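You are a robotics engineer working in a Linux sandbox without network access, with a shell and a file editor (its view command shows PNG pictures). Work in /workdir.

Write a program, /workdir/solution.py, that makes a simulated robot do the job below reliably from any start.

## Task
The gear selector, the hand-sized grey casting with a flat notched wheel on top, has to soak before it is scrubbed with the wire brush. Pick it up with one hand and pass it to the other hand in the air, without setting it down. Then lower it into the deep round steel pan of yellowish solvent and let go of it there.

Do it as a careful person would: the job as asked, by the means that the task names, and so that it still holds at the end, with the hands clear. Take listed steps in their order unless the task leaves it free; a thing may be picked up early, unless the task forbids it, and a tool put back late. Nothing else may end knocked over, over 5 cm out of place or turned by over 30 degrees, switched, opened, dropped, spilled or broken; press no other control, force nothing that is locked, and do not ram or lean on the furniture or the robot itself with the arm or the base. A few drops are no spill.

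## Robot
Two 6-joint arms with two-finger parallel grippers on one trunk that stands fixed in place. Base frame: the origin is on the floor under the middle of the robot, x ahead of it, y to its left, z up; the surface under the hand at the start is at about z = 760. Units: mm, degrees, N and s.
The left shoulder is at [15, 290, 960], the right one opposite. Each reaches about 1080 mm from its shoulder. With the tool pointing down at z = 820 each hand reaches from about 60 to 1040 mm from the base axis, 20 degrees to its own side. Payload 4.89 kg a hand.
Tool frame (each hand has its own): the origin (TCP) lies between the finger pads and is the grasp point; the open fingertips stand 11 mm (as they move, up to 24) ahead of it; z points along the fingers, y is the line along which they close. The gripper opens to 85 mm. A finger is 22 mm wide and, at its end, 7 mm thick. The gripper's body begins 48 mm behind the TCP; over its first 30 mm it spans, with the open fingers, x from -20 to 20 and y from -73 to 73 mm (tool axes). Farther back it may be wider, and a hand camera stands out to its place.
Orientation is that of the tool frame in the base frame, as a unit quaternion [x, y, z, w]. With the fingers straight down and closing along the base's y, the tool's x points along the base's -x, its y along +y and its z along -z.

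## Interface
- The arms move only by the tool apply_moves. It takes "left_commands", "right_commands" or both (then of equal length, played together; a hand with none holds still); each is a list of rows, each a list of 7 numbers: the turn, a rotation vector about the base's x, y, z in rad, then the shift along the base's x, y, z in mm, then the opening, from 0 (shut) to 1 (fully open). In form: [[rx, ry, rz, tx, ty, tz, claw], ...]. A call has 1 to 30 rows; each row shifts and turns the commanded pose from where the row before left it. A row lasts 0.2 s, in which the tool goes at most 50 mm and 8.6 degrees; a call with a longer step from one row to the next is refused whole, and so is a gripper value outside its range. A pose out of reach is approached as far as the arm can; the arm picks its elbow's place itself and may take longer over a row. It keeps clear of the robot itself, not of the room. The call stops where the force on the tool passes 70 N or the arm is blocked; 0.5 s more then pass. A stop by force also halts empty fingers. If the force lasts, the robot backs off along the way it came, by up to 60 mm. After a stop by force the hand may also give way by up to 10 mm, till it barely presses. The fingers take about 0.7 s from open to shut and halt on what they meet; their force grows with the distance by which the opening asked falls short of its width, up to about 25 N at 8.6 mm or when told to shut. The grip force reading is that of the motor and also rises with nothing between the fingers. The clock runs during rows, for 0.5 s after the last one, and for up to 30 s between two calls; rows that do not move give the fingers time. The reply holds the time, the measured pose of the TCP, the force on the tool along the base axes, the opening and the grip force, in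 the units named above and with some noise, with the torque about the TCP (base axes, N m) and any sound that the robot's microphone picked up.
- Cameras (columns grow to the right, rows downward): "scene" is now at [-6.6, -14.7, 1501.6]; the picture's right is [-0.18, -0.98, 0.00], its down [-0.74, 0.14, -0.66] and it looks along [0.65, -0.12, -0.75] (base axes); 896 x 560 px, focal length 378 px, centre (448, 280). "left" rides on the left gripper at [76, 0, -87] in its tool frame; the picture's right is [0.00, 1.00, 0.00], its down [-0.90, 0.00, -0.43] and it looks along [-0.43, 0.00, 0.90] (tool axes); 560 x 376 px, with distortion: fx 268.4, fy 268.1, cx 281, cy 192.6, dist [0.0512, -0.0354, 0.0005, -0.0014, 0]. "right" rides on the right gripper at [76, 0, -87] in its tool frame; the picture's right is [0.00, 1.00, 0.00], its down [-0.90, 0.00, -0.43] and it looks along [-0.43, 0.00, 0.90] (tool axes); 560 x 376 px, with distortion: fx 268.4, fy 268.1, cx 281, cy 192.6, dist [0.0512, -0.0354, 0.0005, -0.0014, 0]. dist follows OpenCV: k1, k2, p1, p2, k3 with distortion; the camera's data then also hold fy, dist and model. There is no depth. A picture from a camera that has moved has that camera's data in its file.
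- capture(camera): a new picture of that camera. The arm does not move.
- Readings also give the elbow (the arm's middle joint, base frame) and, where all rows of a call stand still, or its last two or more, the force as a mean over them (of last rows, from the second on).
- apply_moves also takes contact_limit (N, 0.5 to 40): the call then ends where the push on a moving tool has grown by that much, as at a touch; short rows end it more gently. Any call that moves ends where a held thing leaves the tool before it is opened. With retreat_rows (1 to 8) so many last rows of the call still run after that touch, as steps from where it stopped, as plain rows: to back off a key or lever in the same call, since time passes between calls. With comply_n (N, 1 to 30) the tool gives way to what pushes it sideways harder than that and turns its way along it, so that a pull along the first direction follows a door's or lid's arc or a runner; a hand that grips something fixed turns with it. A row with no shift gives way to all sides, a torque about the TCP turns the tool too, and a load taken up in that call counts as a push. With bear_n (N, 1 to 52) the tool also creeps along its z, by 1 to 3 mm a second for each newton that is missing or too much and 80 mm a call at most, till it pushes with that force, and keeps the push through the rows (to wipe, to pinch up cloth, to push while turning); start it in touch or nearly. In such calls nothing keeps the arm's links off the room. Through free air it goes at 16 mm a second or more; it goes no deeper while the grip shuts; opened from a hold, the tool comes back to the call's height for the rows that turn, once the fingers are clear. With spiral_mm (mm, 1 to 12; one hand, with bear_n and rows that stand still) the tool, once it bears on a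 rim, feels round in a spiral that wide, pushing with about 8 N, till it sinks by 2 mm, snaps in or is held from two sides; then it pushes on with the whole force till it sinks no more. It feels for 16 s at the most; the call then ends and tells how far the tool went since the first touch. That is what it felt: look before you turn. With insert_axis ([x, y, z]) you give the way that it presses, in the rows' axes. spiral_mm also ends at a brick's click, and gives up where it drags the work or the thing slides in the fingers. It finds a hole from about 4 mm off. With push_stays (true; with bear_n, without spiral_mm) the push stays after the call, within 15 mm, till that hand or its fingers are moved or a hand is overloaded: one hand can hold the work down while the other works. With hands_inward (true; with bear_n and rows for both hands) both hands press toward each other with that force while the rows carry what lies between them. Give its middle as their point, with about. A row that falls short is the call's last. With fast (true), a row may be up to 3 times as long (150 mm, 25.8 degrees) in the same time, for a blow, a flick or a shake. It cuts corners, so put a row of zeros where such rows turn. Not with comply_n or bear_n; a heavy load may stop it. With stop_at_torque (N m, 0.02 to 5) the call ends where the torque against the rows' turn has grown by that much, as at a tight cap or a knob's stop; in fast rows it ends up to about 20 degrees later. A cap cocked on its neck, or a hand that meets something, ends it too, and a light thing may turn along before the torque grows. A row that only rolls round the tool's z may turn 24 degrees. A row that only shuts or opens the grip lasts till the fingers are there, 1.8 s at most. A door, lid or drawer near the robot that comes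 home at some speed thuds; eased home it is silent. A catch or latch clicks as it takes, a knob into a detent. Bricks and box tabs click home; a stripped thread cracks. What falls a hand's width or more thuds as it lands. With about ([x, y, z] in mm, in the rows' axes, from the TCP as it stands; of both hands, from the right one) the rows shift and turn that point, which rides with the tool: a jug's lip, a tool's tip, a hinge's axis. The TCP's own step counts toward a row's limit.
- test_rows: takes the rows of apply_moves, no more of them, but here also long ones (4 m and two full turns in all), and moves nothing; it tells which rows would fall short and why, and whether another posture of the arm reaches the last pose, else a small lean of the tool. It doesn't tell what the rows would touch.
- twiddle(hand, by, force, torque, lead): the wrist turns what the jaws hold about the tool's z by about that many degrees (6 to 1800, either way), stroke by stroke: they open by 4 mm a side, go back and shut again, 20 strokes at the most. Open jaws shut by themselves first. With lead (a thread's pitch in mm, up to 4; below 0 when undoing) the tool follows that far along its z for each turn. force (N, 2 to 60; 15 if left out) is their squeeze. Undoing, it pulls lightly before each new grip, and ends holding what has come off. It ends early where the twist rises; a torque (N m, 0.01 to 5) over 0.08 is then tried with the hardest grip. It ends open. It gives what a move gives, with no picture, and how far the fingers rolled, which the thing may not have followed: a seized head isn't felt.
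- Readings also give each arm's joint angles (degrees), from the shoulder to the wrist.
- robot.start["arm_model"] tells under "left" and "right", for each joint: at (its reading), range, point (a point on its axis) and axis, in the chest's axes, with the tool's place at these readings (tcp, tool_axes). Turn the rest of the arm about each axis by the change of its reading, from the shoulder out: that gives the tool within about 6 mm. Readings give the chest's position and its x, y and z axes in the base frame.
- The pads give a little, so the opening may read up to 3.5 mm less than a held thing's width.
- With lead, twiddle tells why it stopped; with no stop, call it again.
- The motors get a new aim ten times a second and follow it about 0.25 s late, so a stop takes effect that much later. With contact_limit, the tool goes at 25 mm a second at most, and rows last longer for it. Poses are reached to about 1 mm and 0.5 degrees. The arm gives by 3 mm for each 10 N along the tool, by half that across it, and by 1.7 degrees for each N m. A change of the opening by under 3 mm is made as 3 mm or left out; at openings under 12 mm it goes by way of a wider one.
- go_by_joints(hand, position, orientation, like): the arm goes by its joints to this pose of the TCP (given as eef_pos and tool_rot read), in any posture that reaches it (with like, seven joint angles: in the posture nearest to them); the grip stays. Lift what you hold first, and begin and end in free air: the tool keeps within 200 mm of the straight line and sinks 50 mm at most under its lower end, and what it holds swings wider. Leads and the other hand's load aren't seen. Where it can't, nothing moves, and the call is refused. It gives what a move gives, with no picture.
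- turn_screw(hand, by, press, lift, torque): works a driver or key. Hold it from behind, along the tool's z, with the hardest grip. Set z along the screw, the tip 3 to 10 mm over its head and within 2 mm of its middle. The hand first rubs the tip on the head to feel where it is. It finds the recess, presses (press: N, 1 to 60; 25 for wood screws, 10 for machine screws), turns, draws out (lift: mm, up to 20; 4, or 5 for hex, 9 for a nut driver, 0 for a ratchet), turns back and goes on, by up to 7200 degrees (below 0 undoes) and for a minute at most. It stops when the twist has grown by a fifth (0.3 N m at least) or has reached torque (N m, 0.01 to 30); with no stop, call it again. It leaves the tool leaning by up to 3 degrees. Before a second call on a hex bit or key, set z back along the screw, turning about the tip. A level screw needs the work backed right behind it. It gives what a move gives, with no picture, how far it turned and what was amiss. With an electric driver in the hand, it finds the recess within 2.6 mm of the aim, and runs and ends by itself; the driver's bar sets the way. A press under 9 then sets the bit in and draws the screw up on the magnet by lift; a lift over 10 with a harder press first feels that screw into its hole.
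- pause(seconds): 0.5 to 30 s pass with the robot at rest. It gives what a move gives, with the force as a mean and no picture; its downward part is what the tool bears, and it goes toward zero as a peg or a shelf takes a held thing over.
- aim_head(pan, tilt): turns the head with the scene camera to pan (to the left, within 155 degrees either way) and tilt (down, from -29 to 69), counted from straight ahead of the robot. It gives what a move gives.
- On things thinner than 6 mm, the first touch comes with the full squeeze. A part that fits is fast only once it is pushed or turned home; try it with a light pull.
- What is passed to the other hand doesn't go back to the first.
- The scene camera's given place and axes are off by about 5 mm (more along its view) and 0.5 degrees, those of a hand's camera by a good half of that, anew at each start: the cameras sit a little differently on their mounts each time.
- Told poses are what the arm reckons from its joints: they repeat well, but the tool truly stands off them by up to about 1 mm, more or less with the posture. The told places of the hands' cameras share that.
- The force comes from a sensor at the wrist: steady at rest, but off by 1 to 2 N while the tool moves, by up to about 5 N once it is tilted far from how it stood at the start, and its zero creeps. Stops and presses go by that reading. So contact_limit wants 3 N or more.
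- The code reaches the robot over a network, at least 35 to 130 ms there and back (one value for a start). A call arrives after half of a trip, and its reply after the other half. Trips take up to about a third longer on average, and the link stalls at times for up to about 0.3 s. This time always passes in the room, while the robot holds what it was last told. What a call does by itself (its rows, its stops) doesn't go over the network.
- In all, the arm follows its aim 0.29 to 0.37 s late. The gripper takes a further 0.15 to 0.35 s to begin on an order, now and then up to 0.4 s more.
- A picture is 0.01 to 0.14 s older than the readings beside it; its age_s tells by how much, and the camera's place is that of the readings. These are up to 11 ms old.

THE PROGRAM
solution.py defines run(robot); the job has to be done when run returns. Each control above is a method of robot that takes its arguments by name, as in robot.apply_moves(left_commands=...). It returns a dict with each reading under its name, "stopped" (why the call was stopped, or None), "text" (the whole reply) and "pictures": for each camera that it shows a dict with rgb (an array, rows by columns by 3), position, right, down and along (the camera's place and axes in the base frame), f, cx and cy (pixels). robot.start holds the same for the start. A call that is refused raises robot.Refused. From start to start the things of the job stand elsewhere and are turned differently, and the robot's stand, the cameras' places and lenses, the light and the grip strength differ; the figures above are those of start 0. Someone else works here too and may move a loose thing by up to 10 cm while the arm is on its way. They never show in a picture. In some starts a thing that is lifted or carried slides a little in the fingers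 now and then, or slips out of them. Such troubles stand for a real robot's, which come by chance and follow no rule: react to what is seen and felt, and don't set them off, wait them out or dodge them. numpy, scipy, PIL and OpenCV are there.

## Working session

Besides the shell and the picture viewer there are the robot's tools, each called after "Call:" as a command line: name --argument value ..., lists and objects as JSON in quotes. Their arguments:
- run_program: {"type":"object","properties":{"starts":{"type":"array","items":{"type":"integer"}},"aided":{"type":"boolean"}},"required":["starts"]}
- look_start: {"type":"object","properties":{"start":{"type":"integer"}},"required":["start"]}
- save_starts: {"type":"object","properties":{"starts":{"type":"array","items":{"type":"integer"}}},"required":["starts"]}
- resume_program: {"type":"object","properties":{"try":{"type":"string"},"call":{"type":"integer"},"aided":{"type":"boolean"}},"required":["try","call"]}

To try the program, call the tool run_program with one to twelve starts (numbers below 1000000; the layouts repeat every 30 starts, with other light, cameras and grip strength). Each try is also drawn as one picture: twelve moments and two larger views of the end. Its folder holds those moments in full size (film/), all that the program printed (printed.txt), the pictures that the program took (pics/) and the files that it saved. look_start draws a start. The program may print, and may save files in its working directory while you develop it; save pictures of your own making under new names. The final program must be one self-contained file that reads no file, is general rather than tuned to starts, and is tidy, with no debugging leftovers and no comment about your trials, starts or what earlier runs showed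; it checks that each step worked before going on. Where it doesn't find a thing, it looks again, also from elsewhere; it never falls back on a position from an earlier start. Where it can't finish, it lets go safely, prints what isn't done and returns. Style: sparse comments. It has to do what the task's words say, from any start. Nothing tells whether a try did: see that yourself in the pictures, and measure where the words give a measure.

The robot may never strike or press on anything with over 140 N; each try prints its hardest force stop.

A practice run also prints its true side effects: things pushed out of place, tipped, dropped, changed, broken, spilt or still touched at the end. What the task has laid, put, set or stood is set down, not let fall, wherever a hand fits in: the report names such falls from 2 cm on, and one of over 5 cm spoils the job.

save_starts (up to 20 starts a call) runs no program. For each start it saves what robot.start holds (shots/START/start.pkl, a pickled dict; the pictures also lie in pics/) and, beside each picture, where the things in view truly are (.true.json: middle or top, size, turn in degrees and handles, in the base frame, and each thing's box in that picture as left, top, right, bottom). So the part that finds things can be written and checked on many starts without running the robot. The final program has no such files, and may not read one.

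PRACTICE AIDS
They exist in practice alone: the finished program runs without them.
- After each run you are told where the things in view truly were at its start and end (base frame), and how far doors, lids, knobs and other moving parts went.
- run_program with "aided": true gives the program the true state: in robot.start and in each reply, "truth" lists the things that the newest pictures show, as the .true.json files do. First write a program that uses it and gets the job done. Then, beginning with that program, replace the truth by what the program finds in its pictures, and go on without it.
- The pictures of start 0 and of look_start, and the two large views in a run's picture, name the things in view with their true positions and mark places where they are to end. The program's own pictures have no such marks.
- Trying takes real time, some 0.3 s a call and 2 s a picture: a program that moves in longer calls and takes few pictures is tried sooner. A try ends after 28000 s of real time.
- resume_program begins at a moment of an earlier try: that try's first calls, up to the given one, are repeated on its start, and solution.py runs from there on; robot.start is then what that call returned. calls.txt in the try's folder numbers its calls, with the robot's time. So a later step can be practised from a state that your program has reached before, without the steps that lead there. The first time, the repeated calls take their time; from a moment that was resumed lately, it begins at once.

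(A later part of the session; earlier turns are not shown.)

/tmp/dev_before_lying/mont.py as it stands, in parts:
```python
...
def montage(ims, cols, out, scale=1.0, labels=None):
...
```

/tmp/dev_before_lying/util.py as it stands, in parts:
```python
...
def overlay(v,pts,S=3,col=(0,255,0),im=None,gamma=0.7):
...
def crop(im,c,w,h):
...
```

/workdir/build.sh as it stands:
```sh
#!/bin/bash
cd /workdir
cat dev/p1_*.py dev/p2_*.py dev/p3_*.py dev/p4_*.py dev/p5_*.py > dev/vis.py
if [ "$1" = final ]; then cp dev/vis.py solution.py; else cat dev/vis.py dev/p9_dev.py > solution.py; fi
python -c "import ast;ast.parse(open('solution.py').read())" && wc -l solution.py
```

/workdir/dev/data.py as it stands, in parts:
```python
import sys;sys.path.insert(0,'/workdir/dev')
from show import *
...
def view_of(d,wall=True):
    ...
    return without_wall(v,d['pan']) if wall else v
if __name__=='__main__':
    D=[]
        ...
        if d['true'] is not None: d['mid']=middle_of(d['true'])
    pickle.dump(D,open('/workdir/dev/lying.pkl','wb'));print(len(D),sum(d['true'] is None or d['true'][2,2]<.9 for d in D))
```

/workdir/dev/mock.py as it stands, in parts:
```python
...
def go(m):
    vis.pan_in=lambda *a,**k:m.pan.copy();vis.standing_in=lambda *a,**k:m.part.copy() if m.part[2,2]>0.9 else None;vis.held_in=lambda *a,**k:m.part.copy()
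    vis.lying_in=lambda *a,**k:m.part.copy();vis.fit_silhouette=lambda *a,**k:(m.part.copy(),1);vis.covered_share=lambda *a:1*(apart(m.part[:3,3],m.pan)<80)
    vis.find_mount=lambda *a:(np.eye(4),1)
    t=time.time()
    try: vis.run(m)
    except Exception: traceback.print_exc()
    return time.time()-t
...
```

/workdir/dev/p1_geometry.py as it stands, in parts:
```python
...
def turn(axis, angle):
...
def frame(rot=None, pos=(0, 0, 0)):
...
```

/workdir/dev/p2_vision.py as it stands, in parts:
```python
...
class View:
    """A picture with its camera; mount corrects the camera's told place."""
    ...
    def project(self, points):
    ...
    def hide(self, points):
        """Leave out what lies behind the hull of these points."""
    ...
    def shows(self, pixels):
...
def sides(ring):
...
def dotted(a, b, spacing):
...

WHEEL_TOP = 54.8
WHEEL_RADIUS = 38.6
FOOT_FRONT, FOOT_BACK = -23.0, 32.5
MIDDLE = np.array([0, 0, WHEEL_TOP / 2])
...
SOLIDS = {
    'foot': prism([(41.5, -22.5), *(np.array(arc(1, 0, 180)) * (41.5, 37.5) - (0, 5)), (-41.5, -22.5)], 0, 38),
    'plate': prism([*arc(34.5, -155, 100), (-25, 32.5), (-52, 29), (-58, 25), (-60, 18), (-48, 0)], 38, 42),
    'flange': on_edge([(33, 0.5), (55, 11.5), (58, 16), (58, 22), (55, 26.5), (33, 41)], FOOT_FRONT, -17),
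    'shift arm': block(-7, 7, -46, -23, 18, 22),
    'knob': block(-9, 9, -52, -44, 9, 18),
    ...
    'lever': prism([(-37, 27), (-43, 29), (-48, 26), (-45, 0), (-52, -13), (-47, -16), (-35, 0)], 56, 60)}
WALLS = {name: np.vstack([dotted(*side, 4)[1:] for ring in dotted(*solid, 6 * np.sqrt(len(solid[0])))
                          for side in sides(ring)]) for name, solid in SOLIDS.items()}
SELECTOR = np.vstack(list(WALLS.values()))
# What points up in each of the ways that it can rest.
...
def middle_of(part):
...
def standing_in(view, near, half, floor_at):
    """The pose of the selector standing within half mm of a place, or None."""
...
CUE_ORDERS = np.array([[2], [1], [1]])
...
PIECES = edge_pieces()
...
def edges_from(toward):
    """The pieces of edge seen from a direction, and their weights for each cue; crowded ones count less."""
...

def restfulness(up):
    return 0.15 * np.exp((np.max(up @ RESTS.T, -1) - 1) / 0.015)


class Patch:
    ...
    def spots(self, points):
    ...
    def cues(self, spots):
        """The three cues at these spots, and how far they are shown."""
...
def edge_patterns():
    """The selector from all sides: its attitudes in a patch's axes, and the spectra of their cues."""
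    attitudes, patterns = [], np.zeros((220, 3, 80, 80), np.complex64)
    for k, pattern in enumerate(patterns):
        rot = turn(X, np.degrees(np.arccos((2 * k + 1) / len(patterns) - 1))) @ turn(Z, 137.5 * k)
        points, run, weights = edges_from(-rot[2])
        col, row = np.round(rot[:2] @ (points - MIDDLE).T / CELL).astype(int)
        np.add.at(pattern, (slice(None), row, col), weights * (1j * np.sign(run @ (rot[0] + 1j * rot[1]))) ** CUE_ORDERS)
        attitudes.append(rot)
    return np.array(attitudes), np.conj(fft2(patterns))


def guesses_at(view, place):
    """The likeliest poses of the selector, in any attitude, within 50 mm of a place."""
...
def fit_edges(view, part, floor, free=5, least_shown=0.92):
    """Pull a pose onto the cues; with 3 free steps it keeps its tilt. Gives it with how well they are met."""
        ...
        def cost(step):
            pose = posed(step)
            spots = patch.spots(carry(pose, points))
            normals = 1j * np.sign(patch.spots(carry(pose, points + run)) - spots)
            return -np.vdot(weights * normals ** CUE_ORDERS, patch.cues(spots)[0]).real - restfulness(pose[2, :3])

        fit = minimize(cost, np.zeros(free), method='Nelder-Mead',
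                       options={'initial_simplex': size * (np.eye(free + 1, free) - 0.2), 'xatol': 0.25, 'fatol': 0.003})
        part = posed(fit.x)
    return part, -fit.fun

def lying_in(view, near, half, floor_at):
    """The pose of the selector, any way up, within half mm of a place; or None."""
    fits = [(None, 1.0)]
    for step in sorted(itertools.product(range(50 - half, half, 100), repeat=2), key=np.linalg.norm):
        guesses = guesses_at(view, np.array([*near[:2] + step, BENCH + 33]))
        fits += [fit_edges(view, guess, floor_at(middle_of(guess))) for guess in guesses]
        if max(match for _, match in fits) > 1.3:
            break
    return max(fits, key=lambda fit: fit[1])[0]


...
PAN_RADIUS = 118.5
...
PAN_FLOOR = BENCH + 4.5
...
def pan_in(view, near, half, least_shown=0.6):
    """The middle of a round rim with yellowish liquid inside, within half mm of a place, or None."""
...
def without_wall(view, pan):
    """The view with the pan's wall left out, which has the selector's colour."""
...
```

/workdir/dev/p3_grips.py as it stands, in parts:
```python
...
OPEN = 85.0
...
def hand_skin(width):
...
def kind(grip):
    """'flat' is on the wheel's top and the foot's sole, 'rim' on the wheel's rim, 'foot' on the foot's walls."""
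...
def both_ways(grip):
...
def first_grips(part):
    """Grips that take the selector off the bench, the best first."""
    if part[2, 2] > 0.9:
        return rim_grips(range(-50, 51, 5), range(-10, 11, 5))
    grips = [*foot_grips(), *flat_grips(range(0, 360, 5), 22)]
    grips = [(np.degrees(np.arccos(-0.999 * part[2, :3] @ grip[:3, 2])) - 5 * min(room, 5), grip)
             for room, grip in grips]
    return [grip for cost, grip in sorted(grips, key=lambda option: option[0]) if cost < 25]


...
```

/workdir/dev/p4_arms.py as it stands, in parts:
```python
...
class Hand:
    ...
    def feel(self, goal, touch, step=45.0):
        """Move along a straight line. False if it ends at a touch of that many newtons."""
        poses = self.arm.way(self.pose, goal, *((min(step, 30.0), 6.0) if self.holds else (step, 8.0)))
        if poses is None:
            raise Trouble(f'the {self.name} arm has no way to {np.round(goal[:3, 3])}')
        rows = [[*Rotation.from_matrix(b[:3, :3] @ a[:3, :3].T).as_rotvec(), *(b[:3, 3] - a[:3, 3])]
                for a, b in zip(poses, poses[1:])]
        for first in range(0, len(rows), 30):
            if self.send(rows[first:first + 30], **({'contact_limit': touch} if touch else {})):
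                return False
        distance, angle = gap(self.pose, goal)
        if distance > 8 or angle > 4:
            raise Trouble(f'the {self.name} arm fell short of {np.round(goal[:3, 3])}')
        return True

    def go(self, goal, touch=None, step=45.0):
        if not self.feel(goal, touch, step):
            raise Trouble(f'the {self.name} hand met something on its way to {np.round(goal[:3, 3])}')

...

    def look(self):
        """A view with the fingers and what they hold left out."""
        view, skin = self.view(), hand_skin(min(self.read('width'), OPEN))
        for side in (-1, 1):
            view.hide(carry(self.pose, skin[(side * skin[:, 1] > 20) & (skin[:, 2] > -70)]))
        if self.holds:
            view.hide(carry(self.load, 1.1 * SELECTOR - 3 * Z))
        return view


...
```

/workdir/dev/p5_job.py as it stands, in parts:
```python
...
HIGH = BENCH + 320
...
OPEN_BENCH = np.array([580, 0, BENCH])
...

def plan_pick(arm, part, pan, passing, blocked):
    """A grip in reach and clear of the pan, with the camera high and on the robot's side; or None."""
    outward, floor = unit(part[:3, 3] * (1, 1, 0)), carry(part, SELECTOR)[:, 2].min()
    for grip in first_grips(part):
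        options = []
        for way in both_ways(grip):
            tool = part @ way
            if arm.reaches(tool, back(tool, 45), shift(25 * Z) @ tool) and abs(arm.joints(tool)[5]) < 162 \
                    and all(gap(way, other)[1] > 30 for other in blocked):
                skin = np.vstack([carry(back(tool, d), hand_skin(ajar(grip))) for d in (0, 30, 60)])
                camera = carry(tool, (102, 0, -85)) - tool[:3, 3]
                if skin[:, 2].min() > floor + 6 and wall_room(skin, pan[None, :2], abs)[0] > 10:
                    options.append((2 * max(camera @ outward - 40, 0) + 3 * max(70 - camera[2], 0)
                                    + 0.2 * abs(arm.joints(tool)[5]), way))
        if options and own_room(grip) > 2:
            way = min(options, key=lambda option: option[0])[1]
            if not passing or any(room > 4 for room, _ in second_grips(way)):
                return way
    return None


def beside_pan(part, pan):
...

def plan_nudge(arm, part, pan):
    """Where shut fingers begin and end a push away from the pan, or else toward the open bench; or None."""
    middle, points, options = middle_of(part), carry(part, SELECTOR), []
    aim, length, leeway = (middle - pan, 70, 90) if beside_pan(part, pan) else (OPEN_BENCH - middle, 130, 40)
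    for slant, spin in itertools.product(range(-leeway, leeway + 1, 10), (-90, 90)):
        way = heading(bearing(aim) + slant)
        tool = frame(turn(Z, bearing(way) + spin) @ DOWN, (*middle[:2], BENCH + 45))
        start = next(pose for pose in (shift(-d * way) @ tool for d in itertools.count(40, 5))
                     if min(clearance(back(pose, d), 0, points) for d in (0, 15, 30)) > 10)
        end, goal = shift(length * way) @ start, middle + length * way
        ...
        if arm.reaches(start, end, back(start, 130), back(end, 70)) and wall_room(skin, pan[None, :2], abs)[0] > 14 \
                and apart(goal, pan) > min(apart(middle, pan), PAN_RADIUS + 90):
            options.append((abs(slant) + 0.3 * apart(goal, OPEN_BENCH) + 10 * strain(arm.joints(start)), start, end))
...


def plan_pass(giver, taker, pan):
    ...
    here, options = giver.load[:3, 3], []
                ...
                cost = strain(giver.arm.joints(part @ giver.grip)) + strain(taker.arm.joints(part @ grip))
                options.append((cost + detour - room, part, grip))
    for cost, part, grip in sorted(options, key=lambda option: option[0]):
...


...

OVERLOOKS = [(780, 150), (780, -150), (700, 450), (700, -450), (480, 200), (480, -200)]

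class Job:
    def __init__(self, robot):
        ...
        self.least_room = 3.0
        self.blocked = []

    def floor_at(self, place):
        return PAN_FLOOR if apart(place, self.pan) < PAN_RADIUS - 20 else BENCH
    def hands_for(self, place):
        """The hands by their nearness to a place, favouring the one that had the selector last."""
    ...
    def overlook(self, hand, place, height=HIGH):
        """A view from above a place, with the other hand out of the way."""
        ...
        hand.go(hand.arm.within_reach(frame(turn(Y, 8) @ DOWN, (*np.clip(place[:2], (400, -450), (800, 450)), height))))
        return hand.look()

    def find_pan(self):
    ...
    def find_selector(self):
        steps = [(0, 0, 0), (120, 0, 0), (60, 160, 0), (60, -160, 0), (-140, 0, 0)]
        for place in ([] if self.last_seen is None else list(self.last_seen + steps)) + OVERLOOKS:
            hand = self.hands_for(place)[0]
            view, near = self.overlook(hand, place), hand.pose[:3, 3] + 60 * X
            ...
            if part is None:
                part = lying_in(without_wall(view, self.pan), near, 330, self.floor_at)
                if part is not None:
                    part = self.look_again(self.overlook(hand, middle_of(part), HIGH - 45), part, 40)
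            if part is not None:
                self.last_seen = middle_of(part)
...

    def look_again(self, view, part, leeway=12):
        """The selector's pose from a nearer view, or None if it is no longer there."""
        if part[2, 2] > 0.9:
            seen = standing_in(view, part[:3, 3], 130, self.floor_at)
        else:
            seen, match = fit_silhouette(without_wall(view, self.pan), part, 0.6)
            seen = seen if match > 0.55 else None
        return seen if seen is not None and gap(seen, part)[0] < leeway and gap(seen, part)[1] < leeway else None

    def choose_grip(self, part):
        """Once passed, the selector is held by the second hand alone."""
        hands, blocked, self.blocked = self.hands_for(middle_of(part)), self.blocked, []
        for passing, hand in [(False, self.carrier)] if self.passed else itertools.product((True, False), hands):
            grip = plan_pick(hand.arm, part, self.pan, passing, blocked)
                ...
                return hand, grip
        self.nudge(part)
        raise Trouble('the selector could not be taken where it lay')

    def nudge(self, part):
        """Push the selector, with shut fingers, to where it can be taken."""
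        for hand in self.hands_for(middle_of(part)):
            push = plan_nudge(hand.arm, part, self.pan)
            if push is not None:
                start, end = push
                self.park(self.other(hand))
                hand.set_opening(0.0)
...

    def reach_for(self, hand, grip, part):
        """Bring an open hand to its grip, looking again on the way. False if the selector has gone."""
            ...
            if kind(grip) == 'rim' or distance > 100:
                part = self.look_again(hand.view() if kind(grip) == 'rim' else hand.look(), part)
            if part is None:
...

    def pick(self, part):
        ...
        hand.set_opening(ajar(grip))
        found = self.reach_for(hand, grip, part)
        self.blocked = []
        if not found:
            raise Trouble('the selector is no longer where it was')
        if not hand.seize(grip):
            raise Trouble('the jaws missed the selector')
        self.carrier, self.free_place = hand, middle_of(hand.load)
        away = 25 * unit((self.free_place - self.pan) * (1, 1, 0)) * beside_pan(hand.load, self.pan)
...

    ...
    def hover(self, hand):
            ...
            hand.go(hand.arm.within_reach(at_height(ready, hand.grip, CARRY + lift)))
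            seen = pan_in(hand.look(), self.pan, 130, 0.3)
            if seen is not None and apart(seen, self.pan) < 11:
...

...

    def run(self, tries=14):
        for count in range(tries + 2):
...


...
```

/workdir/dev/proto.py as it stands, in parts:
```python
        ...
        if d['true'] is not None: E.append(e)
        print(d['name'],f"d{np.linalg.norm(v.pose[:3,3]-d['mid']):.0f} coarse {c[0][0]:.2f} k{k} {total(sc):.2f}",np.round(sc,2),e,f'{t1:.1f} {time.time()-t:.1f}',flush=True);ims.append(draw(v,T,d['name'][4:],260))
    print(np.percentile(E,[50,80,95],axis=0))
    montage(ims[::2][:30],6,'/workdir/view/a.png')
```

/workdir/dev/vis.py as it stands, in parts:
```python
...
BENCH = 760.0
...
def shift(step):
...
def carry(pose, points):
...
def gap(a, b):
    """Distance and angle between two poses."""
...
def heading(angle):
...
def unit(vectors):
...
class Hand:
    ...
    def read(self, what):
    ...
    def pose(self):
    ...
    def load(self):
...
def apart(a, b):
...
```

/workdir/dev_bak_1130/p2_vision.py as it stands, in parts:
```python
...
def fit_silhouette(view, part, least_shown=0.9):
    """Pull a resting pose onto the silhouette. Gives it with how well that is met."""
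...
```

```bash
cd /workdir && python - <<'E'
p=open('dev/p2_vision.py').read()
def rep(a,b):
    global p
    assert p.count(a)==1,(p.count(a),a)
    p=p.replace(a,b)
rep('''WALLS = {name: np.vstack([dotted(*side, 4)[1:] for ring in dotted(*solid, 6 * np.sqrt(len(solid[0])))
                          for side in sides(ring)]) for name, solid in SOLIDS.items()}
''','''WALLS = {name: walls(*solid) for name, solid in SOLIDS.items()}
''')
rep('''WHEEL_TOP = 54.8
''','''def walls(low, high):
    """Points on a prism's side walls."""
    ring = np.vstack([dotted(a, b, 4)[1:] for a, b in sides(low)])
    return np.vstack([ring + rise for rise in dotted(np.zeros(3), high[0] - low[0], 6)])


WHEEL_TOP = 54.8
''')
rep('''def restfulness(up):
''','''def cue_signs(runs):
    """The cues of edges that run along these complex numbers."""
    return np.exp(1j * CUE_ORDERS * np.angle(1j * runs))


def restfulness(up):
''')
rep("weights * (1j * np.sign(run @ (rot[0] + 1j * rot[1]))) ** CUE_ORDERS)","weights * cue_signs(run @ (rot[0] + 1j * rot[1])))")
rep('''            normals = 1j * np.sign(patch.spots(carry(pose, points + run)) - spots)
            return -np.vdot(weights * normals ** CUE_ORDERS, patch.cues(spots)[0]).real - restfulness(pose[2, :3])

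        fit = minimize(cost, np.zeros(free), method='Nelder-Mead',
                       options={'initial_simplex': size * (np.eye(free + 1, free) - 0.2), 'xatol': 0.25, 'fatol': 0.003})
''','''            expected = weights * cue_signs(patch.spots(carry(pose, points + run)) - spots)
            return -np.vdot(expected, patch.cues(spots)[0]).real - restfulness(pose[2, :3])

        options = {'initial_simplex': size * (np.eye(free + 1, free) - 0.2), 'xatol': 0.25, 'fatol': 0.003}
        fit = minimize(cost, np.zeros(free), method='Nelder-Mead', options=options)
''')
open('dev/p2_vision.py','w').write(p)
E
./build.sh; cat > dev/t_ly.py <<'E'
import sys;sys.path.insert(0,'/workdir/dev')
from data import *
import vis
D=pickle.load(open('/workdir/dev/lying.pkl','rb'))
LY=[d for d in D if d['true'] is None or d['true'][2,2]<.9]
def floor_of(d,p=None): return PAN_FLOOR if apart(d['mid'] if p is None else p,d['pan'])<100 else BENCH
def draw(v,T,l='',size=320):
    mid=middle_of(T);d=np.linalg.norm(v.pose[:3,3]-mid);S=d/v.focal[0]*size/170
    p,a,w=edges_from(unit(v.pose[:3,3]-mid)@T[:3,:3]);out=w[1]
    im=overlay(v,carry(T,p[out==0]),S=S);overlay(v,carry(T,p[out!=0]),S=S,col=(0,0,255),im=im)
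    im=crop(im,v.project(mid)*S,size,size).copy();cv2.putText(im,l,(4,16),0,.5,(0,255,255),1,cv2.LINE_AA);return im
if __name__=='__main__':
    rng=np.random.default_rng(0);ims=[];t=time.time();edge_patterns();print(time.time()-t,len(PIECES),len(SELECTOR));prev=None
    for d in LY:
        v=view_of(d)
        if not v.shows(v.project(d['mid'])): continue
        t=time.time();c=guesses_at(v,np.array([*d['mid'][:2],BENCH+33])+(*rng.uniform(-45,45,2),0));t1=time.time()-t
        fits=[fit_edges(v,T,floor_of(d)) for T in c];k=int(np.argmax([f[1] for f in fits]));T,sc=fits[k]
        dist=np.linalg.norm(v.pose[:3,3]-d['mid']);extra=''
        if dist<300 and prev is not None:
            N,m=fit_edges(v,prev,floor_of(d),3,0.6);extra=f'near {m:.2f} {np.round(gap(N@shift(MIDDLE),prev@shift(MIDDLE)),1)} to true {apart(middle_of(N),d["mid"]):.1f} moved:'+' '.join(f'{fit_edges(v,shift(s*heading(rng.uniform(0,360)))@prev,floor_of(d),3,0.6)[1]:.2f}' for s in(15,25,40,70))
        prev=T
        print(d['name'],f"d{dist:.0f} k{k} {sc:.2f} off {apart(middle_of(T),d['mid']):.1f}",T[2,:3].round(2),f'{t1:.1f} {time.time()-t:.1f}',extra,flush=True);ims.append(draw(v,T,d['name'][4:],260))
    montage(ims[1::2][:30],6,'/workdir/view/a.png')
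E
OMP_NUM_THREADS=1 python dev/t_ly.py
```

```text
1317 solution.py
1.2924909591674805 1532 1630
014_start1:1l d383 k1 1.22 off 1.8 [ 0.01 -0.01 -1.  ] 0.6 0.9 
016_start16:46r d332 k0 1.99 off 0.2 [ 0.05 -0.99  0.11] 0.5 1.0 
016_start19:41r d423 k5 2.04 off 1.7 [ 0.02 -1.    0.09] 0.5 0.8 
016_start19:43r d339 k3 2.05 off 1.2 [ 0.04 -1.    0.07] 0.5 1.0 
016_start19:47r d247 k2 1.90 off 1.8 [ 0.06 -1.    0.07] 0.4 1.1 near 1.92 [0.8 0.2] to true 1.7 moved:1.91 0.49 0.44 0.20
016_start19:58r d388 k4 2.02 off 0.8 [ 0.04 -1.    0.09] 0.5 1.0 
016_start19:60r d339 k3 2.03 off 1.3 [ 0.06 -1.    0.07] 0.6 1.0 
016_start19:64r d248 k3 1.95 off 1.6 [ 0.07 -0.99  0.08] 0.6 1.3 near 1.93 [0.7 0.3] to true 1.6 moved:0.63 0.45 0.37 0.28
016_start19:91r d337 k0 2.02 off 1.6 [ 0.02 -1.    0.06] 0.6 1.0 
016_start20:43r d412 k2 2.03 off 0.1 [ 0.01 -1.    0.09] 0.4 0.9 
016_start20:45r d341 k0 2.02 off 0.3 [ 0.04 -1.    0.08] 0.5 1.0 
016_start20:49r d248 k3 1.91 off 0.9 [ 0.06 -1.    0.07] 0.5 1.2 near 1.90 [0.8 0.2] to true 0.9 moved:1.89 1.90 0.49 0.30
016_start4:47r d336 k5 2.03 off 1.8 [ 0.02 -1.    0.05] 0.5 1.0 
017_start1:27l d491 k5 1.52 off 0.3 [ 0.02 -0.07 -1.  ] 0.4 0.7 
017_start1:29l d352 k0 1.56 off 0.7 [-0.04 -0.09 -0.99] 0.5 0.8 
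017_start1:33l d264 k4 1.23 off 0.6 [-0.   -0.11 -0.99] 0.5 1.0 near 1.21 [1.1 0.1] to true 0.4 moved:1.21 0.38 0.31 0.17
017_start1:44l d398 k5 1.63 off 1.2 [-0.01 -0.08 -1.  ] 0.5 0.9 
017_start1:46l d350 k5 1.38 off 1.2 [-0.03 -0.09 -0.99] 0.5 0.9 
017_start1:50l d265 k3 1.28 off 0.5 [-0.04 -0.08 -1.  ] 0.5 1.0 near 1.25 [0.4 0.4] to true 1.1 moved:1.25 0.49 0.19 0.27
017_start1:62l d415 k2 1.62 off 1.1 [ 0.   -0.08 -1.  ] 0.5 0.8 
017_start1:64l d350 k1 1.58 off 1.7 [-0.   -0.07 -1.  ] 0.5 0.8 
017_start1:68l d264 k5 1.26 off 0.8 [ 0.02 -0.08 -1.  ] 0.5 1.1 near 1.20 [0.4 0.9] to true 1.4 moved:1.20 1.20 0.48 0.21
017_start1:93r d461 k1 1.58 off 2.4 [ 0.03 -0.1  -1.  ] 0.5 0.8 
017_start1:95r d455 k2 1.59 off 2.6 [-0.01 -0.09 -1.  ] 0.5 0.8 
017_start1:99r d399 k2 1.61 off 2.9 [-0.02 -0.1  -0.99] 0.5 0.9 
017_start1:101r d350 k0 1.40 off 1.7 [-0.03 -0.09 -1.  ] 0.5 0.9 
017_start1:103r d394 k3 1.35 off 2.4 [-0.01 -0.09 -1.  ] 0.5 0.8 
017_start11:26l d386 k2 1.24 off 0.8 [-0.04 -0.08 -1.  ] 0.5 0.8 
017_start11:28l d342 k1 1.41 off 1.0 [-0.04 -0.08 -1.  ] 0.5 0.8 
017_start11:32l d260 k2 0.84 off 2.3 [0. 0. 1.] 0.5 1.1 near 1.08 [0.3 0.5] to true 0.9 moved:1.08 0.62 1.08 0.27
018_start1:2r d455 k0 1.51 off 1.9 [ 0.03 -0.09 -1.  ] 0.4 0.8 
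018_start1:4r d349 k0 1.41 off 1.2 [-0.03 -0.1  -0.99] 0.5 0.9 
018_start1:15r d394 k5 1.40 off 2.5 [ 0.01 -0.1  -1.  ] 0.4 0.8 
018_start1:17r d351 k0 1.40 off 1.2 [-0.03 -0.09 -1.  ] 0.6 1.0 
018_start1:21r d267 k1 1.28 off 1.1 [ 0.02 -0.07 -1.  ] 0.5 1.0 near 1.25 [0.6 0.6] to true 1.1 moved:1.24 1.24 0.23 0.34
018_start1:36r d349 k4 1.49 off 1.2 [-0.03 -0.09 -1.  ] 0.6 1.0 
019_start11:7r d381 k2 1.94 off 2.3 [ 0.06 -0.99  0.08] 0.6 1.0 
019_start11:9r d337 k2 1.90 off 1.8 [ 0.07 -0.99  0.08] 0.5 1.0 
019_start11:13r d249 k0 1.86 off 1.8 [ 0.04 -1.    0.03] 0.6 1.3 near 1.65 [0.5 1.4] to true 2.3 moved:0.74 1.62 0.57 0.21
020_start11:2r d381 k4 1.91 off 1.8 [ 0.04 -1.    0.08] 0.5 0.9 
020_start11:4r d336 k0 1.91 off 1.9 [ 0.06 -0.99  0.09] 0.5 1.0 
020_start11:8r d249 k4 1.87 off 2.3 [ 0.05 -1.    0.01] 0.5 1.3 near 1.79 [0.6 1.3] to true 2.4 moved:1.79 0.65 0.47 0.40
021_start20:26r d415 k1 2.03 off 0.7 [ 0.01 -1.    0.09] 0.5 0.9 
021_start20:28r d361 k2 1.87 off 0.9 [ 0.01 -0.99  0.1 ] 0.5 0.9 
021_start20:40r d412 k0 1.88 off 0.6 [ 0.02 -0.99  0.12] 0.5 0.9 
021_start20:42r d362 k4 1.86 off 0.7 [ 0.02 -0.99  0.1 ] 0.5 1.0 
021_start20:54r d419 k1 1.97 off 0.7 [ 0.   -0.99  0.1 ] 0.5 0.9 
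021_start20:56r d370 k4 1.96 off 0.5 [ 0.01 -0.99  0.1 ] 0.4 0.9 
021_start20:70r d387 k1 1.92 off 0.8 [ 0.01 -1.    0.09] 0.5 0.8 
021_start20:72r d341 k0 1.93 off 1.3 [ 0.03 -0.99  0.11] 0.4 0.9 
021_start20:76r d248 k1 1.89 off 0.6 [ 0.04 -0.99  0.11] 0.5 1.2 near 1.81 [0.8 0.1] to true 0.6 moved:0.71 0.64 0.42 0.44
024_start107083:117_left d391 k2 1.68 off 1.6 [ 0.02 -0.99  0.1 ] 0.5 0.9 
024_start107083:119_left d343 k1 1.69 off 1.8 [ 0.04 -0.99  0.1 ] 0.5 0.8 
024_start107083:127_right d256 k5 1.23 off 1.4 [ 0.01 -0.99  0.11] 0.5 1.1 near 1.21 [2.3 0.7] to true 2.1 moved:1.21 0.52 0.58 0.21
024_start107083:138_left d383 k0 1.67 off 1.8 [ 0.04 -0.99  0.1 ] 0.5 0.9 
024_start107083:103_right d518 k5 1.31 off 3.7 [ 0.   -0.99  0.1 ] 0.5 0.9 
024_start151129:075_right d444 k1 1.30 off 3.4 [-0.01 -0.67 -0.75] 0.5 0.8 
024_start151129:077_right d389 k1 1.52 off 1.4 [-0.07 -0.66 -0.75] 0.5 0.9 
024_start151129:080_right d329 k5 1.66 off 1.3 [-0.04 -0.67 -0.75] 0.5 0.8 
024_start151129:085_right d252 k4 1.38 off 2.0 [-0.03 -0.66 -0.75] 0.5 1.1 near 1.37 [1.9 0.4] to true 1.6 moved:1.37 0.50 0.40 0.19
```

```bash
cd /workdir && python - <<'E'
def edit(f,pairs):
    p=open(f).read()
    for a,b in pairs:
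        assert p.count(a)==1,(p.count(a),a)
        p=p.replace(a,b)
    open(f,'w').write(p)
edit('dev/p2_vision.py',[('''def lying_in(view, near, half, floor_at):
    """The pose of the selector, any way up, within half mm of a place; or None."""
    fits = [(None, 1.0)]
''','''def lying_in(view, near, half, floor_at, known=()):
    """The pose of the selector, any way up, within half mm of a place or near a known pose; or None."""
    fits = [(None, 1.0)] + [fit_edges(view, part, floor_at(middle_of(part))) for part in known]
''')])
edit('dev/p3_grips.py',[("    if part[2, 2] > 0.9:\n        return rim_grips","    if part[2, 2] > 0.7:\n        return rim_grips")])
edit('dev/p5_job.py',[
('''def plan_pick(arm, part, pan, passing, blocked):''','''def untried(tool, tried):
    return all(distance > 20 or angle > 30 for distance, angle in (gap(tool, other) for other in tried))


def plan_pick(arm, part, pan, passing, tried):'''),
("and all(gap(way, other)[1] > 30 for other in blocked):","and untried(tool, tried):"),
("def plan_nudge(arm, part, pan):","def plan_nudge(arm, part, pan, tried):"),
('''    aim, length, leeway = (middle - pan, 70, 90) if beside_pan(part, pan) else (OPEN_BENCH - middle, 130, 40)
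    for slant, spin in itertools.product(range(-leeway, leeway + 1, 10), (-90, 90)):
''','''    aim, length = (middle - pan, 70) if beside_pan(part, pan) else (OPEN_BENCH - middle, 130)
    for slant, spin in itertools.product(range(-90, 91, 10), (-90, 90)):
'''),
("and apart(goal, pan) > min(apart(middle, pan), PAN_RADIUS + 90):","and apart(goal, pan) > min(apart(middle, pan), PAN_RADIUS + 90) and untried(start, tried):"),
("options.append((cost + detour - room, part, grip))","options.append((cost + detour + abs(x - OPEN_BENCH[0]) / 60 - room, part, grip))"),
("OVERLOOKS = [(780, 150), (780, -150), (700, 450), (700, -450), (480, 200), (480, -200)]","OVERLOOKS = list(itertools.product((780, 620, 460), (150, -150, 450, -450)))"),
("        self.blocked = []\n\n    def floor_at","        self.tried = []\n\n    def floor_at"),
('''        steps = [(0, 0, 0), (120, 0, 0), (60, 160, 0), (60, -160, 0), (-140, 0, 0)]
        for place in ([] if self.last_seen is None else list(self.last_seen + steps)) + OVERLOOKS:
''','''        last = self.last_seen
        for place in OVERLOOKS if last is None else sorted([last] + OVERLOOKS, key=lambda place: apart(place, last)):
'''),
('''                part = lying_in(without_wall(view, self.pan), near, 330, self.floor_at)
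                if part is not None:
                    part = self.look_again(self.overlook(hand, middle_of(part), HIGH - 45), part, 40)
''','''                part = lying_in(without_wall(view, self.pan), near, 250, self.floor_at)
                if part is not None:
                    near = middle_of(part)
                    view = self.overlook(self.hands_for(near)[0], near, HIGH - 45)
                    part = lying_in(without_wall(view, self.pan), near, 50, self.floor_at, [part])
'''),
('''    def look_again(self, view, part, leeway=12):
        """The selector's pose from a nearer view, or None if it is no longer there."""
        if part[2, 2] > 0.9:
            seen = standing_in(view, part[:3, 3], 130, self.floor_at)
        else:
            seen, match = fit_silhouette(without_wall(view, self.pan), part, 0.6)
            seen = seen if match > 0.55 else None
        return seen if seen is not None and gap(seen, part)[0] < leeway and gap(seen, part)[1] < leeway else None
''','''    def look_again(self, hand, part):
        """The selector's pose from a nearer view, or None if it is no longer there."""
        view = hand.view()
        seen = standing_in(view, part[:3, 3], 130, self.floor_at) if part[2, 2] > 0.99 else None
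        if seen is None:
            seen, match = fit_edges(without_wall(hand.masked(view), self.pan), part, self.floor_at(part[:3, 3]), 3, 0.6)
            seen = seen if match > 0.85 else None
        return seen if seen is not None and max(gap(seen, part)) < 12 else None
'''),
('''        hands, blocked, self.blocked = self.hands_for(middle_of(part)), self.blocked, []
''','''        hands = self.hands_for(middle_of(part))
'''),
('''passing, blocked)
            if grip is not None:
                self.blocked = blocked + [grip]
''','''passing, self.tried)
            if grip is not None:
                self.tried.append(part @ grip)
'''),
('''        self.nudge(part)
        raise''','''        if not self.nudge(part):
            self.tried = []
        raise'''),
('''to where it can be taken."""
        for hand in self.hands_for(middle_of(part)):
            push = plan_nudge(hand.arm, part, self.pan)
            if push is not None:
                start, end = push
''','''to where it can be taken. False if there is no way left."""
        for hand in self.hands_for(middle_of(part)):
            push = plan_nudge(hand.arm, part, self.pan, self.tried)
            if push is not None:
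                start, end = push
                self.tried += both_ways(start)
'''),
('''[:3, 3]
                return

''','''[:3, 3]
                return True
        return False

'''),
("part = self.look_again(hand.view() if kind(grip) == 'rim' else hand.look(), part)","part = self.look_again(hand, part)"),
('''        found = self.reach_for(hand, grip, part)
        self.blocked = []
        if not found:
''','''        if not self.reach_for(hand, grip, part):
'''),
("self.carrier, self.free_place = hand, middle_of(hand.load)","self.carrier, self.free_place, self.tried = hand, middle_of(hand.load), []"),
("        return hand.look()\n","        return hand.masked(hand.view())\n"),
("pan_in(hand.look(), self.pan","pan_in(hand.masked(hand.view()), self.pan"),
("tries=14","tries=20"),
])
edit('dev/p4_arms.py',[('''    def look(self):
        """A view with the fingers and what they hold left out."""
        view, skin = self.view(), hand_skin(min(self.read('width'), OPEN))
''','''    def masked(self, view):
        """The view with the fingers and what they hold left out."""
        skin = hand_skin(min(self.read('width'), OPEN))
''')])
edit('dev/mock.py',[("vis.fit_silhouette=","vis.fit_edges=")])
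E
./build.sh; cat > /tmp/t2.py <<'E'
import sys;sys.path.insert(0,'/workdir/dev')
from t_ly import *
rng=np.random.default_rng(1)
if sys.argv[1]=='near':
    R={}
    for d in D:
        if d['true'] is None or d['true'][2,2]<.99: continue
        v=view_of(d);dist=np.linalg.norm(v.pose[:3,3]-d['mid'])
        if dist>300: continue
        T0=shift(3*heading(rng.uniform(0,360)))@d['true']@frame(turn(Z,rng.uniform(-3,3)))
        N,m=fit_edges(v,T0,floor_of(d),3,0.6);S=standing_in(View(d['picture'],d['mount']),T0[:3,3],130,lambda p:floor_of(d))
        mv=[fit_edges(v,shift(s*heading(rng.uniform(0,360)))@T0,floor_of(d),3,0.6) for s in(30,60)]
        R.setdefault(dist>200,[]).append([m,*gap(N,d['true']),*(gap(N,S) if S is not None else (-1,-1)),max([0]+[m for M,m in mv if gap(M,d['true'])[0]>8])])
    for k,r in R.items(): print(k,len(r));print(np.percentile(r,[0,10,50,90,100],axis=0).round(2))
else:
    S=[];runs=set()
    for d in D:
        run=d['name'].split(':')[0].split('start')[1]
        if abs(d['tool'][2,3]-1080)<10 and run not in runs and d['tool'][0,3]>700: runs.add(run);S.append(d)
    for d in S[:20]:
        v=view_of(d);v.hide(d['mid']+np.array(list(itertools.product((-50,50),(-50,50),(-28,30)))));fits=[];t=time.time()
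        for step in itertools.product(range(-200,250,100),repeat=2):
            fits+=[fit_edges(v,g,floor_of(d,middle_of(g))) for g in guesses_at(v,np.array([*d['tool'][:2,3]+(60,0)+step,BENCH+33]))]
        T,m=max(fits,key=lambda f:f[1]);print(d['name'],f'{m:.2f}',middle_of(T).round(),f'{apart(middle_of(T),d["mid"]):.0f} {time.time()-t:.0f}s',flush=True)
E
(OMP_NUM_THREADS=1 python /tmp/t2.py near > /tmp/o0 & OMP_NUM_THREADS=1 timeout 560 python /tmp/t2.py fp > /tmp/o1; wait); cat /tmp/o0 /tmp/o1
```

```text
1324 solution.py
True 49
[[1.18 0.17 0.01 0.34 0.01 0.21]
 [1.28 0.32 0.07 0.42 0.06 0.27]
 [1.34 0.9  0.28 0.61 0.2  0.35]
 [1.46 1.27 0.7  0.93 0.45 0.44]
 [1.51 1.91 0.98 1.09 0.93 0.61]]
False 43
[[0.97 0.3  0.02 0.29 0.01 0.22]
 [1.16 0.42 0.07 0.48 0.05 0.25]
 [1.25 0.73 0.44 0.68 0.22 0.36]
 [1.3  1.23 0.88 1.04 0.66 0.49]
 [1.34 1.67 1.12 1.27 0.95 0.52]]
015_start22:9l 0.81 [943.  36. 833.] 193 22s
015_start3:9l 0.86 [916. 386. 820.] 175 21s
015_start7:8l 0.92 [916. 387. 819.] 221 22s
016_start10:9l 0.70 [680.  92. 794.] 209 20s
016_start11:9l 0.92 [891. -25. 794.] 192 21s
016_start13:9l 0.86 [910. 331. 820.] 216 19s
016_start14:9l 0.74 [987.  16. 820.] 139 20s
016_start16:9l 0.68 [1103.  237.  796.] 271 20s
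016_start17:9l 0.79 [935. 260. 806.] 165 22s
016_start18:9l 0.82 [934. -20. 796.] 134 22s
016_start19:9l 0.81 [866. 330. 823.] 255 22s
016_start20:9l 0.84 [912.  36. 796.] 161 21s
016_start4:9l 0.73 [916. 333. 819.] 212 22s
016_start6:8l 0.70 [910. 276. 821.] 204 20s
016_start8:9l 0.87 [880. -21. 796.] 131 21s
017_start0:9l 0.93 [917. 386. 819.] 254 21s
017_start1:9l 0.82 [906. 332. 819.] 246 22s
017_start2:9l 0.84 [855. 306. 817.] 277 22s
017_start21:9l 0.69 [892. 356. 796.] 241 23s
017_start23:9l 0.68 [966. 274. 821.] 184 21s
```

```bash
cd /workdir && sed -i 's/fits = \[(None, 1.0)\]/fits = [(None, 1.05)]/' dev/p2_vision.py && ./build.sh && mkdir -p /tmp/old && cp dev_bak_1130/{mock,util,mont,vis}.py /tmp/old/ && sed -i 's#/workdir/dev#/tmp/old#' /tmp/old/*.py && (OMP_NUM_THREADS=1 timeout 500 python dev/mock.py x 0 > /tmp/o0 & cd /tmp/old; OMP_NUM_THREADS=1 timeout 500 python mock.py x 0 > /tmp/o1; wait); paste -d'\n' /tmp/o0 /tmp/o1
```

```text
1324 solution.py
0 [821. 151.] pan [ 567. -186.] clock 131 cpu 3 end 40 arms 241 hands 7.5 low 32 wall 18/20  l:rim10 r:flat53 []
0 [821. 151.] pan [ 567. -186.] clock 122 cpu 3 end 40 arms 260 hands 7.5 low 32 wall 17/20  l:rim10 r:flat53 []
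1 [1028.  117.] pan [ 521. -379.] clock 147 cpu 21 end 41 arms 169 hands 6.5 low 33 wall 17/18  l:rim35 r:flat52 []
1 [1028.  117.] pan [ 521. -379.] clock 148 cpu 24 end 41 arms 169 hands 6.5 low 33 wall 16/18  l:rim35 r:flat52 []
2 [977.  55.] pan [ 485. -116.] clock 144 cpu 2 end 32 arms 207 hands 13.1 low 32 wall 6/6  l:rim20 r:flat52 []
2 [977.  55.] pan [ 485. -116.] clock 144 cpu 2 end 31 arms 257 hands 13.1 low 32 wall 6/5  l:rim20 r:flat52 []
3 [777. 279.] pan [ 568. -214.] clock 129 cpu 3 end 40 arms 194 hands 7.5 low 32 wall 18/18  l:rim10 r:flat52 []
3 [777. 279.] pan [ 568. -214.] clock 131 cpu 2 end 40 arms 256 hands 7.5 low 32 wall 17/20  l:rim10 r:flat52 []
4 [820. 144.] pan [ 521. -129.] clock 127 cpu 2 end 40 arms 225 hands 7.5 low 32 wall 18/18  l:rim10 r:flat52 []
4 [820. 144.] pan [ 521. -129.] clock 127 cpu 2 end 40 arms 225 hands 7.5 low 32 wall 17/18  l:rim10 r:flat52 []
5 [808.  79.] pan [539. -69.] clock 132 cpu 2 end 40 arms 260 hands 7.5 low 32 wall 18/20  l:rim10 r:flat52 []
5 [808.  79.] pan [539. -69.] clock 124 cpu 2 end 40 arms 260 hands 7.5 low 32 wall 17/18  l:rim10 r:flat53 []
6 [817.  94.] pan [501.  12.] clock 135 cpu 3 end 40 arms 227 hands 7.5 low 32 wall 18/20  l:rim10 r:flat52 []
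6 [817.  94.] pan [501.  12.] clock 135 cpu 2 end 40 arms 227 hands 7.5 low 32 wall 17/20  l:rim10 r:flat52 []
7 [1023.  195.] pan [567.  90.] clock 127 cpu 2 end 40 arms 202 hands 10.0 low 33 wall 19/19  l:rim25 r:flat52 []
7 [1023.  195.] pan [567.  90.] clock 127 cpu 2 end 43 arms 202 hands 10.0 low 33 wall 19/20  l:rim25 r:flat52 []
8 [905. 107.] pan [ 453. -131.] clock 136 cpu 2 end 40 arms 225 hands 7.5 low 32 wall 18/20  l:rim10 r:flat52 []
8 [905. 107.] pan [ 453. -131.] clock 136 cpu 2 end 40 arms 225 hands 7.5 low 32 wall 17/20  l:rim10 r:flat52 []
9 [740.  97.] pan [480. -30.] clock 123 cpu 2 end 40 arms 194 hands 7.5 low 32 wall 18/20  l:rim10 r:flat52 []
9 [740.  97.] pan [480. -30.] clock 123 cpu 2 end 40 arms 194 hands 7.5 low 32 wall 17/20  l:rim10 r:flat52 []
10 [849. 214.] pan [ 607. -287.] clock 129 cpu 2 end 40 arms 225 hands 7.5 low 32 wall 18/20  l:rim10 r:flat52 []
10 [849. 214.] pan [ 607. -287.] clock 131 cpu 3 end 40 arms 260 hands 7.5 low 32 wall 17/20  l:rim10 r:flat52 []
11 [780. 131.] pan [499. -22.] clock 130 cpu 2 end 40 arms 234 hands 7.5 low 32 wall 18/20  l:rim10 r:flat52 []
11 [780. 131.] pan [499. -22.] clock 129 cpu 2 end 40 arms 260 hands 7.5 low 32 wall 17/20  l:rim10 r:flat52 []
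12 [834.  97.] pan [ 626. -295.] clock 133 cpu 2 end 40 arms 260 hands 7.5 low 32 wall 18/20  l:rim10 r:flat53 []
12 [834.  97.] pan [ 626. -295.] clock 120 cpu 2 end 40 arms 260 hands 7.5 low 32 wall 17/20  l:rim10 r:flat53 []
13 [949. 119.] pan [ 544. -353.] clock 140 cpu 2 end 40 arms 273 hands 9.1 low 28 wall 19/19  l:rim14 r:flat52 []
13 [949. 119.] pan [ 544. -353.] clock 140 cpu 3 end 43 arms 273 hands 9.1 low 28 wall 19/20  l:rim14 r:flat52 []
14 [871.  93.] pan [ 607. -207.] clock 134 cpu 2 end 40 arms 260 hands 7.5 low 32 wall 18/20  l:rim10 r:flat53 []
14 [871.  93.] pan [ 607. -207.] clock 122 cpu 2 end 40 arms 260 hands 7.5 low 32 wall 17/20  l:rim10 r:flat53 []
15 [976.  52.] pan [ 453. -290.] clock 132 cpu 2 end 40 arms 270 hands 9.9 low 32 wall 19/19  l:rim20 r:flat52 []
15 [976.  52.] pan [ 453. -290.] clock 119 cpu 2 end 43 arms 270 hands 9.9 low 32 wall 19/20  l:rim20 r:flat52 []
16 [876.  88.] pan [ 609. -188.] clock 132 cpu 2 end 40 arms 253 hands 7.8 low 33 wall 18/21  l:rim5 r:flat52 []
16 [876.  88.] pan [ 609. -188.] clock 124 cpu 2 end 43 arms 253 hands 7.8 low 33 wall 18/20  l:rim5 r:flat52 []
17 [885. 103.] pan [543. -45.] clock 135 cpu 2 end 40 arms 260 hands 7.5 low 32 wall 18/18  l:rim10 r:flat52 []
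17 [885. 103.] pan [543. -45.] clock 135 cpu 2 end 40 arms 260 hands 7.5 low 32 wall 17/18  l:rim10 r:flat52 []
18 [980. 106.] pan [576. -24.] clock 135 cpu 3 end 40 arms 267 hands 6.1 low 32 wall 17/19  l:rim20 r:flat52 []
18 [980. 106.] pan [576. -24.] clock 135 cpu 3 end 44 arms 267 hands 6.1 low 32 wall 18/17  l:rim20 r:flat52 []
19 [822.  78.] pan [ 520. -342.] clock 129 cpu 2 end 40 arms 256 hands 7.5 low 32 wall 18/20  l:rim10 r:flat52 []
19 [822.  78.] pan [ 520. -342.] clock 129 cpu 2 end 40 arms 256 hands 7.5 low 32 wall 17/20  l:rim10 r:flat52 []
20 [874. 192.] pan [ 535. -254.] clock 132 cpu 2 end 40 arms 241 hands 7.5 low 32 wall 18/18  l:rim10 r:flat53 []
20 [874. 192.] pan [ 535. -254.] clock 123 cpu 2 end 40 arms 260 hands 7.5 low 32 wall 17/20  l:rim10 r:flat53 []
21 [927. 117.] pan [576. -13.] clock 123 cpu 2 end 40 arms 239 hands 4.8 low 33 wall 18/20  l:rim5 r:flat52 []
21 [927. 117.] pan [576. -13.] clock 123 cpu 2 end 44 arms 239 hands 4.8 low 33 wall 18/19  l:rim5 r:flat52 []
22 [1051.  196.] pan [ 600. -221.] clock 132 cpu 3 end 32 arms 214 hands 19.9 low 34 wall 6/8  l:rim45 r:flat52 []
22 [1051.  196.] pan [ 600. -221.] clock 132 cpu 3 end 31 arms 214 hands 19.9 low 34 wall 6/7  l:rim45 r:flat52 []
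23 [891. 107.] pan [ 635. -372.] clock 116 cpu 2 end 40 arms 260 hands 7.5 low 32 wall 18/20  l:rim10 r:flat53 []
23 [891. 107.] pan [ 635. -372.] clock 117 cpu 2 end 40 arms 260 hands 7.5 low 32 wall 17/20  l:rim10 r:flat52 []
24 [833.  89.] pan [ 477. -212.] clock 126 cpu 2 end 40 arms 256 hands 7.5 low 32 wall 18/20  l:rim10 r:flat52 []
24 [833.  89.] pan [ 477. -212.] clock 126 cpu 3 end 40 arms 256 hands 7.5 low 32 wall 17/20  l:rim10 r:flat52 []
25 [1032.  101.] pan [ 533. -363.] clock 146 cpu 16 end 41 arms 169 hands 6.5 low 33 wall 17/17  l:rim35 r:flat52 []
25 [1032.  101.] pan [ 533. -363.] clock 146 cpu 20 end 41 arms 169 hands 6.5 low 33 wall 16/16  l:rim35 r:flat52 []
26 [885. 142.] pan [ 540. -248.] clock 135 cpu 2 end 40 arms 232 hands 7.8 low 33 wall 18/19  l:rim5 r:flat52 []
26 [885. 142.] pan [ 540. -248.] clock 128 cpu 2 end 43 arms 253 hands 7.8 low 33 wall 18/20  l:rim5 r:flat52 []
27 [963. 209.] pan [615.  87.] clock 120 cpu 2 end 40 arms 183 hands 4.8 low 33 wall 18/20  l:rim5 r:flat52 []
27 [963. 209.] pan [615.  87.] clock 120 cpu 2 end 44 arms 183 hands 4.8 low 33 wall 18/19  l:rim5 r:flat52 []
28 [872.  90.] pan [ 536. -251.] clock 128 cpu 2 end 40 arms 260 hands 7.5 low 32 wall 18/18  l:rim10 r:flat53 []
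28 [872.  90.] pan [ 536. -251.] clock 118 cpu 2 end 40 arms 260 hands 7.5 low 32 wall 17/20  l:rim10 r:flat53 []
29 [935. 159.] pan [628.  39.] clock 115 cpu 2 end 40 arms 218 hands 4.8 low 33 wall 18/20  l:rim5 r:flat52 []
29 [935. 159.] pan [628.  39.] clock 115 cpu 2 end 44 arms 223 hands 4.8 low 33 wall 18/19  l:rim5 r:flat52 []
```

Call:
run_program --starts '[140118,107083,151129]'

```text
start 140118: the program ran to its end; ended at 246 s after 92 calls; force stops 0; side effects: none; picture: runs/028_start140118/film.png
truly, at the start (base frame, mm): gear selector middle [983.0, 105.0, 788.0], turned -73.0 degrees; parts wash pan middle [576.0, -24.0, 798.0], turned 162.0 degrees
truly, at the end (base frame, mm): gear selector middle [605.0, -13.0, 792.0], turned 95.0 degrees; parts wash pan middle [576.0, -24.0, 798.0], turned 162.0 degrees; piston middle [520.0, -810.0, 790.0], turned -60.0 degrees; stator plate middle [505.0, -895.0, 770.0], turned -80.0 degrees
truly, parts that move: roller lever turns from 0 (shut) to 18 (open) degrees: 0.1 at the start, 0.1 to 0.1 on the way, 0.1 at the end; selector wheel turns from -36 (shut) to 36 (open) degrees: 0 at the start, 0 to 0 on the way, 0 at the end; lever roller turns from 0 (shut) to 360 (open) degrees: 0.2 at the start, 0.1 to 0.3 on the way, 0.1 at the end
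  [19] stopped: stopped in row 5 (left hand): the held thing left the tool; the commanded pose is now the measured one @ attempt:1263/bring_in:1169/go:829/feel:821/do:874
Trouble: the selector slipped out of the left hand
  [33] stopped: stopped in row 6 (left hand): the held thing left the tool; the commanded pose is now the measured one @ attempt:1261/pick:1160/go:829/feel:821/do:874
Trouble: the selector slipped out of the left hand
  [47] stopped: stopped in row 6 (left hand): the held thing left the tool; the commanded pose is now the measured one @ attempt:1261/pick:1160/go:829/feel:821/do:874
Trouble: the selector slipped out of the left hand
  [83] stopped: stopped in row 13 (right hand): the force on the tool changed by as much as was asked; the commanded pose now lies on the row's line, as far along as the tool got @ attempt:1266/lower:1228/feel:821/do:874

start 107083: the program ran to its end; ended at 5948 s after 645 calls; force stops 0; side effects: none; picture: runs/028_start107083/film.png
truly, at the start (base frame, mm): gear selector middle [952.0, 118.0, 788.0], turned -72.0 degrees; parts wash pan middle [544.0, -353.0, 798.0], turned 124.0 degrees; spark plug middle [350.0, 750.0, 810.0], turned -70.0 degrees; cylinder head middle [350.0, 750.0, 782.0], turned -70.0 degrees
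truly, at the end (base frame, mm): gear selector middle [855.0, 273.0, 795.0], turned 145.0 degrees; parts wash pan middle [544.0, -353.0, 798.0], turned 124.0 degrees; piston middle [520.0, -810.0, 790.0], turned -60.0 degrees; stator plate middle [505.0, -895.0, 770.0], turned -80.0 degrees
truly, parts that move: roller lever turns from 0 (shut) to 18 (open) degrees: 0.1 at the start, 0.1 to 0.1 on the way, 0.1 at the end; selector wheel turns from -36 (shut) to 36 (open) degrees: 0 at the start, 0 to 0 on the way, 0 at the end; lever roller turns from 0 (shut) to 360 (open) degrees: 0.1 at the start, -0.1 to 0.2 on the way, -0.1 at the end
  [36] stopped: stopped in row 11 (right hand): the held thing left the tool; the commanded pose is now the measured one @ attempt:1266/hover:1218/go:829/feel:821/do:874
Trouble: the selector slipped out of the right hand
Trouble: the selector is not seen anywhere
Trouble: the selector is not seen anywhere
Trouble: the selector is not seen anywhere
Trouble: the selector is not seen anywhere
Trouble: the selector is not seen anywhere
Trouble: the selector is not seen anywhere
Trouble: the selector is not seen anywhere
Trouble: the selector is not seen anywhere
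Trouble: the selector is not seen anywhere
Trouble: the selector is not seen anywhere
Trouble: the selector is not seen anywhere
Trouble: the selector is not seen anywhere
Trouble: the selector is not seen anywhere
Trouble: the selector is not seen anywhere
Trouble: the selector is not seen anywhere
Trouble: the selector is not seen anywhere
Trouble: the selector is not seen anywhere
Trouble: the selector is not seen anywhere
Trouble: the selector is not seen anywhere
Not done: lowering it into the pan, getting the hands clear of it

start 151129: the program ran to its end; ended at 189 s after 63 calls; force stops 0; side effects: none; picture: runs/028_start151129/film.png
truly, at the start (base frame, mm): gear selector middle [824.0, 80.0, 788.0], turned -4.0 degrees; parts wash pan middle [520.0, -342.0, 798.0], turned 70.0 degrees; roller lever middle [782.0, 96.0, 814.0], turned to 0.1 degrees (shut 0.0, open 18.0); wire brush middle [744.0, -364.0, 775.0], turned 68.0 degrees; selector wheel middle [824.0, 74.0, 807.0], turned to 0.0 degrees (shut -36.0, open 36.0)
truly, at the end (base frame, mm): gear selector middle [513.0, -332.0, 797.0], turned 39.0 degrees; parts wash pan middle [520.0, -342.0, 798.0], turned 70.0 degrees; piston middle [470.0, -810.0, 790.0], turned -60.0 degrees; roller lever middle [485.0, -367.0, 772.0], turned to 0.1 degrees (shut 0.0, open 18.0); stator plate middle [455.0, -895.0, 770.0], turned -80.0 degrees
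truly, parts that move: roller lever turns from 0 (shut) to 18 (open) degrees: 0.1 at the start, 0 to 0.1 on the way, 0.1 at the end; selector wheel turns from -36 (shut) to 36 (open) degrees: 0 at the start, 0 to 0 on the way, 0 at the end
  [35] stopped: stopped in row 22 (right hand): the held thing left the tool; the commanded pose is now the measured one @ attempt:1266/hover:1218/go:829/feel:821/do:874
Trouble: the selector slipped out of the right hand
  [56] stopped: stopped in row 11 (right hand): the force on the tool changed by as much as was asked; the commanded pose now lies on the row's line, as far along as the tool got @ attempt:1266/lower:1228/feel:821/do:874
```

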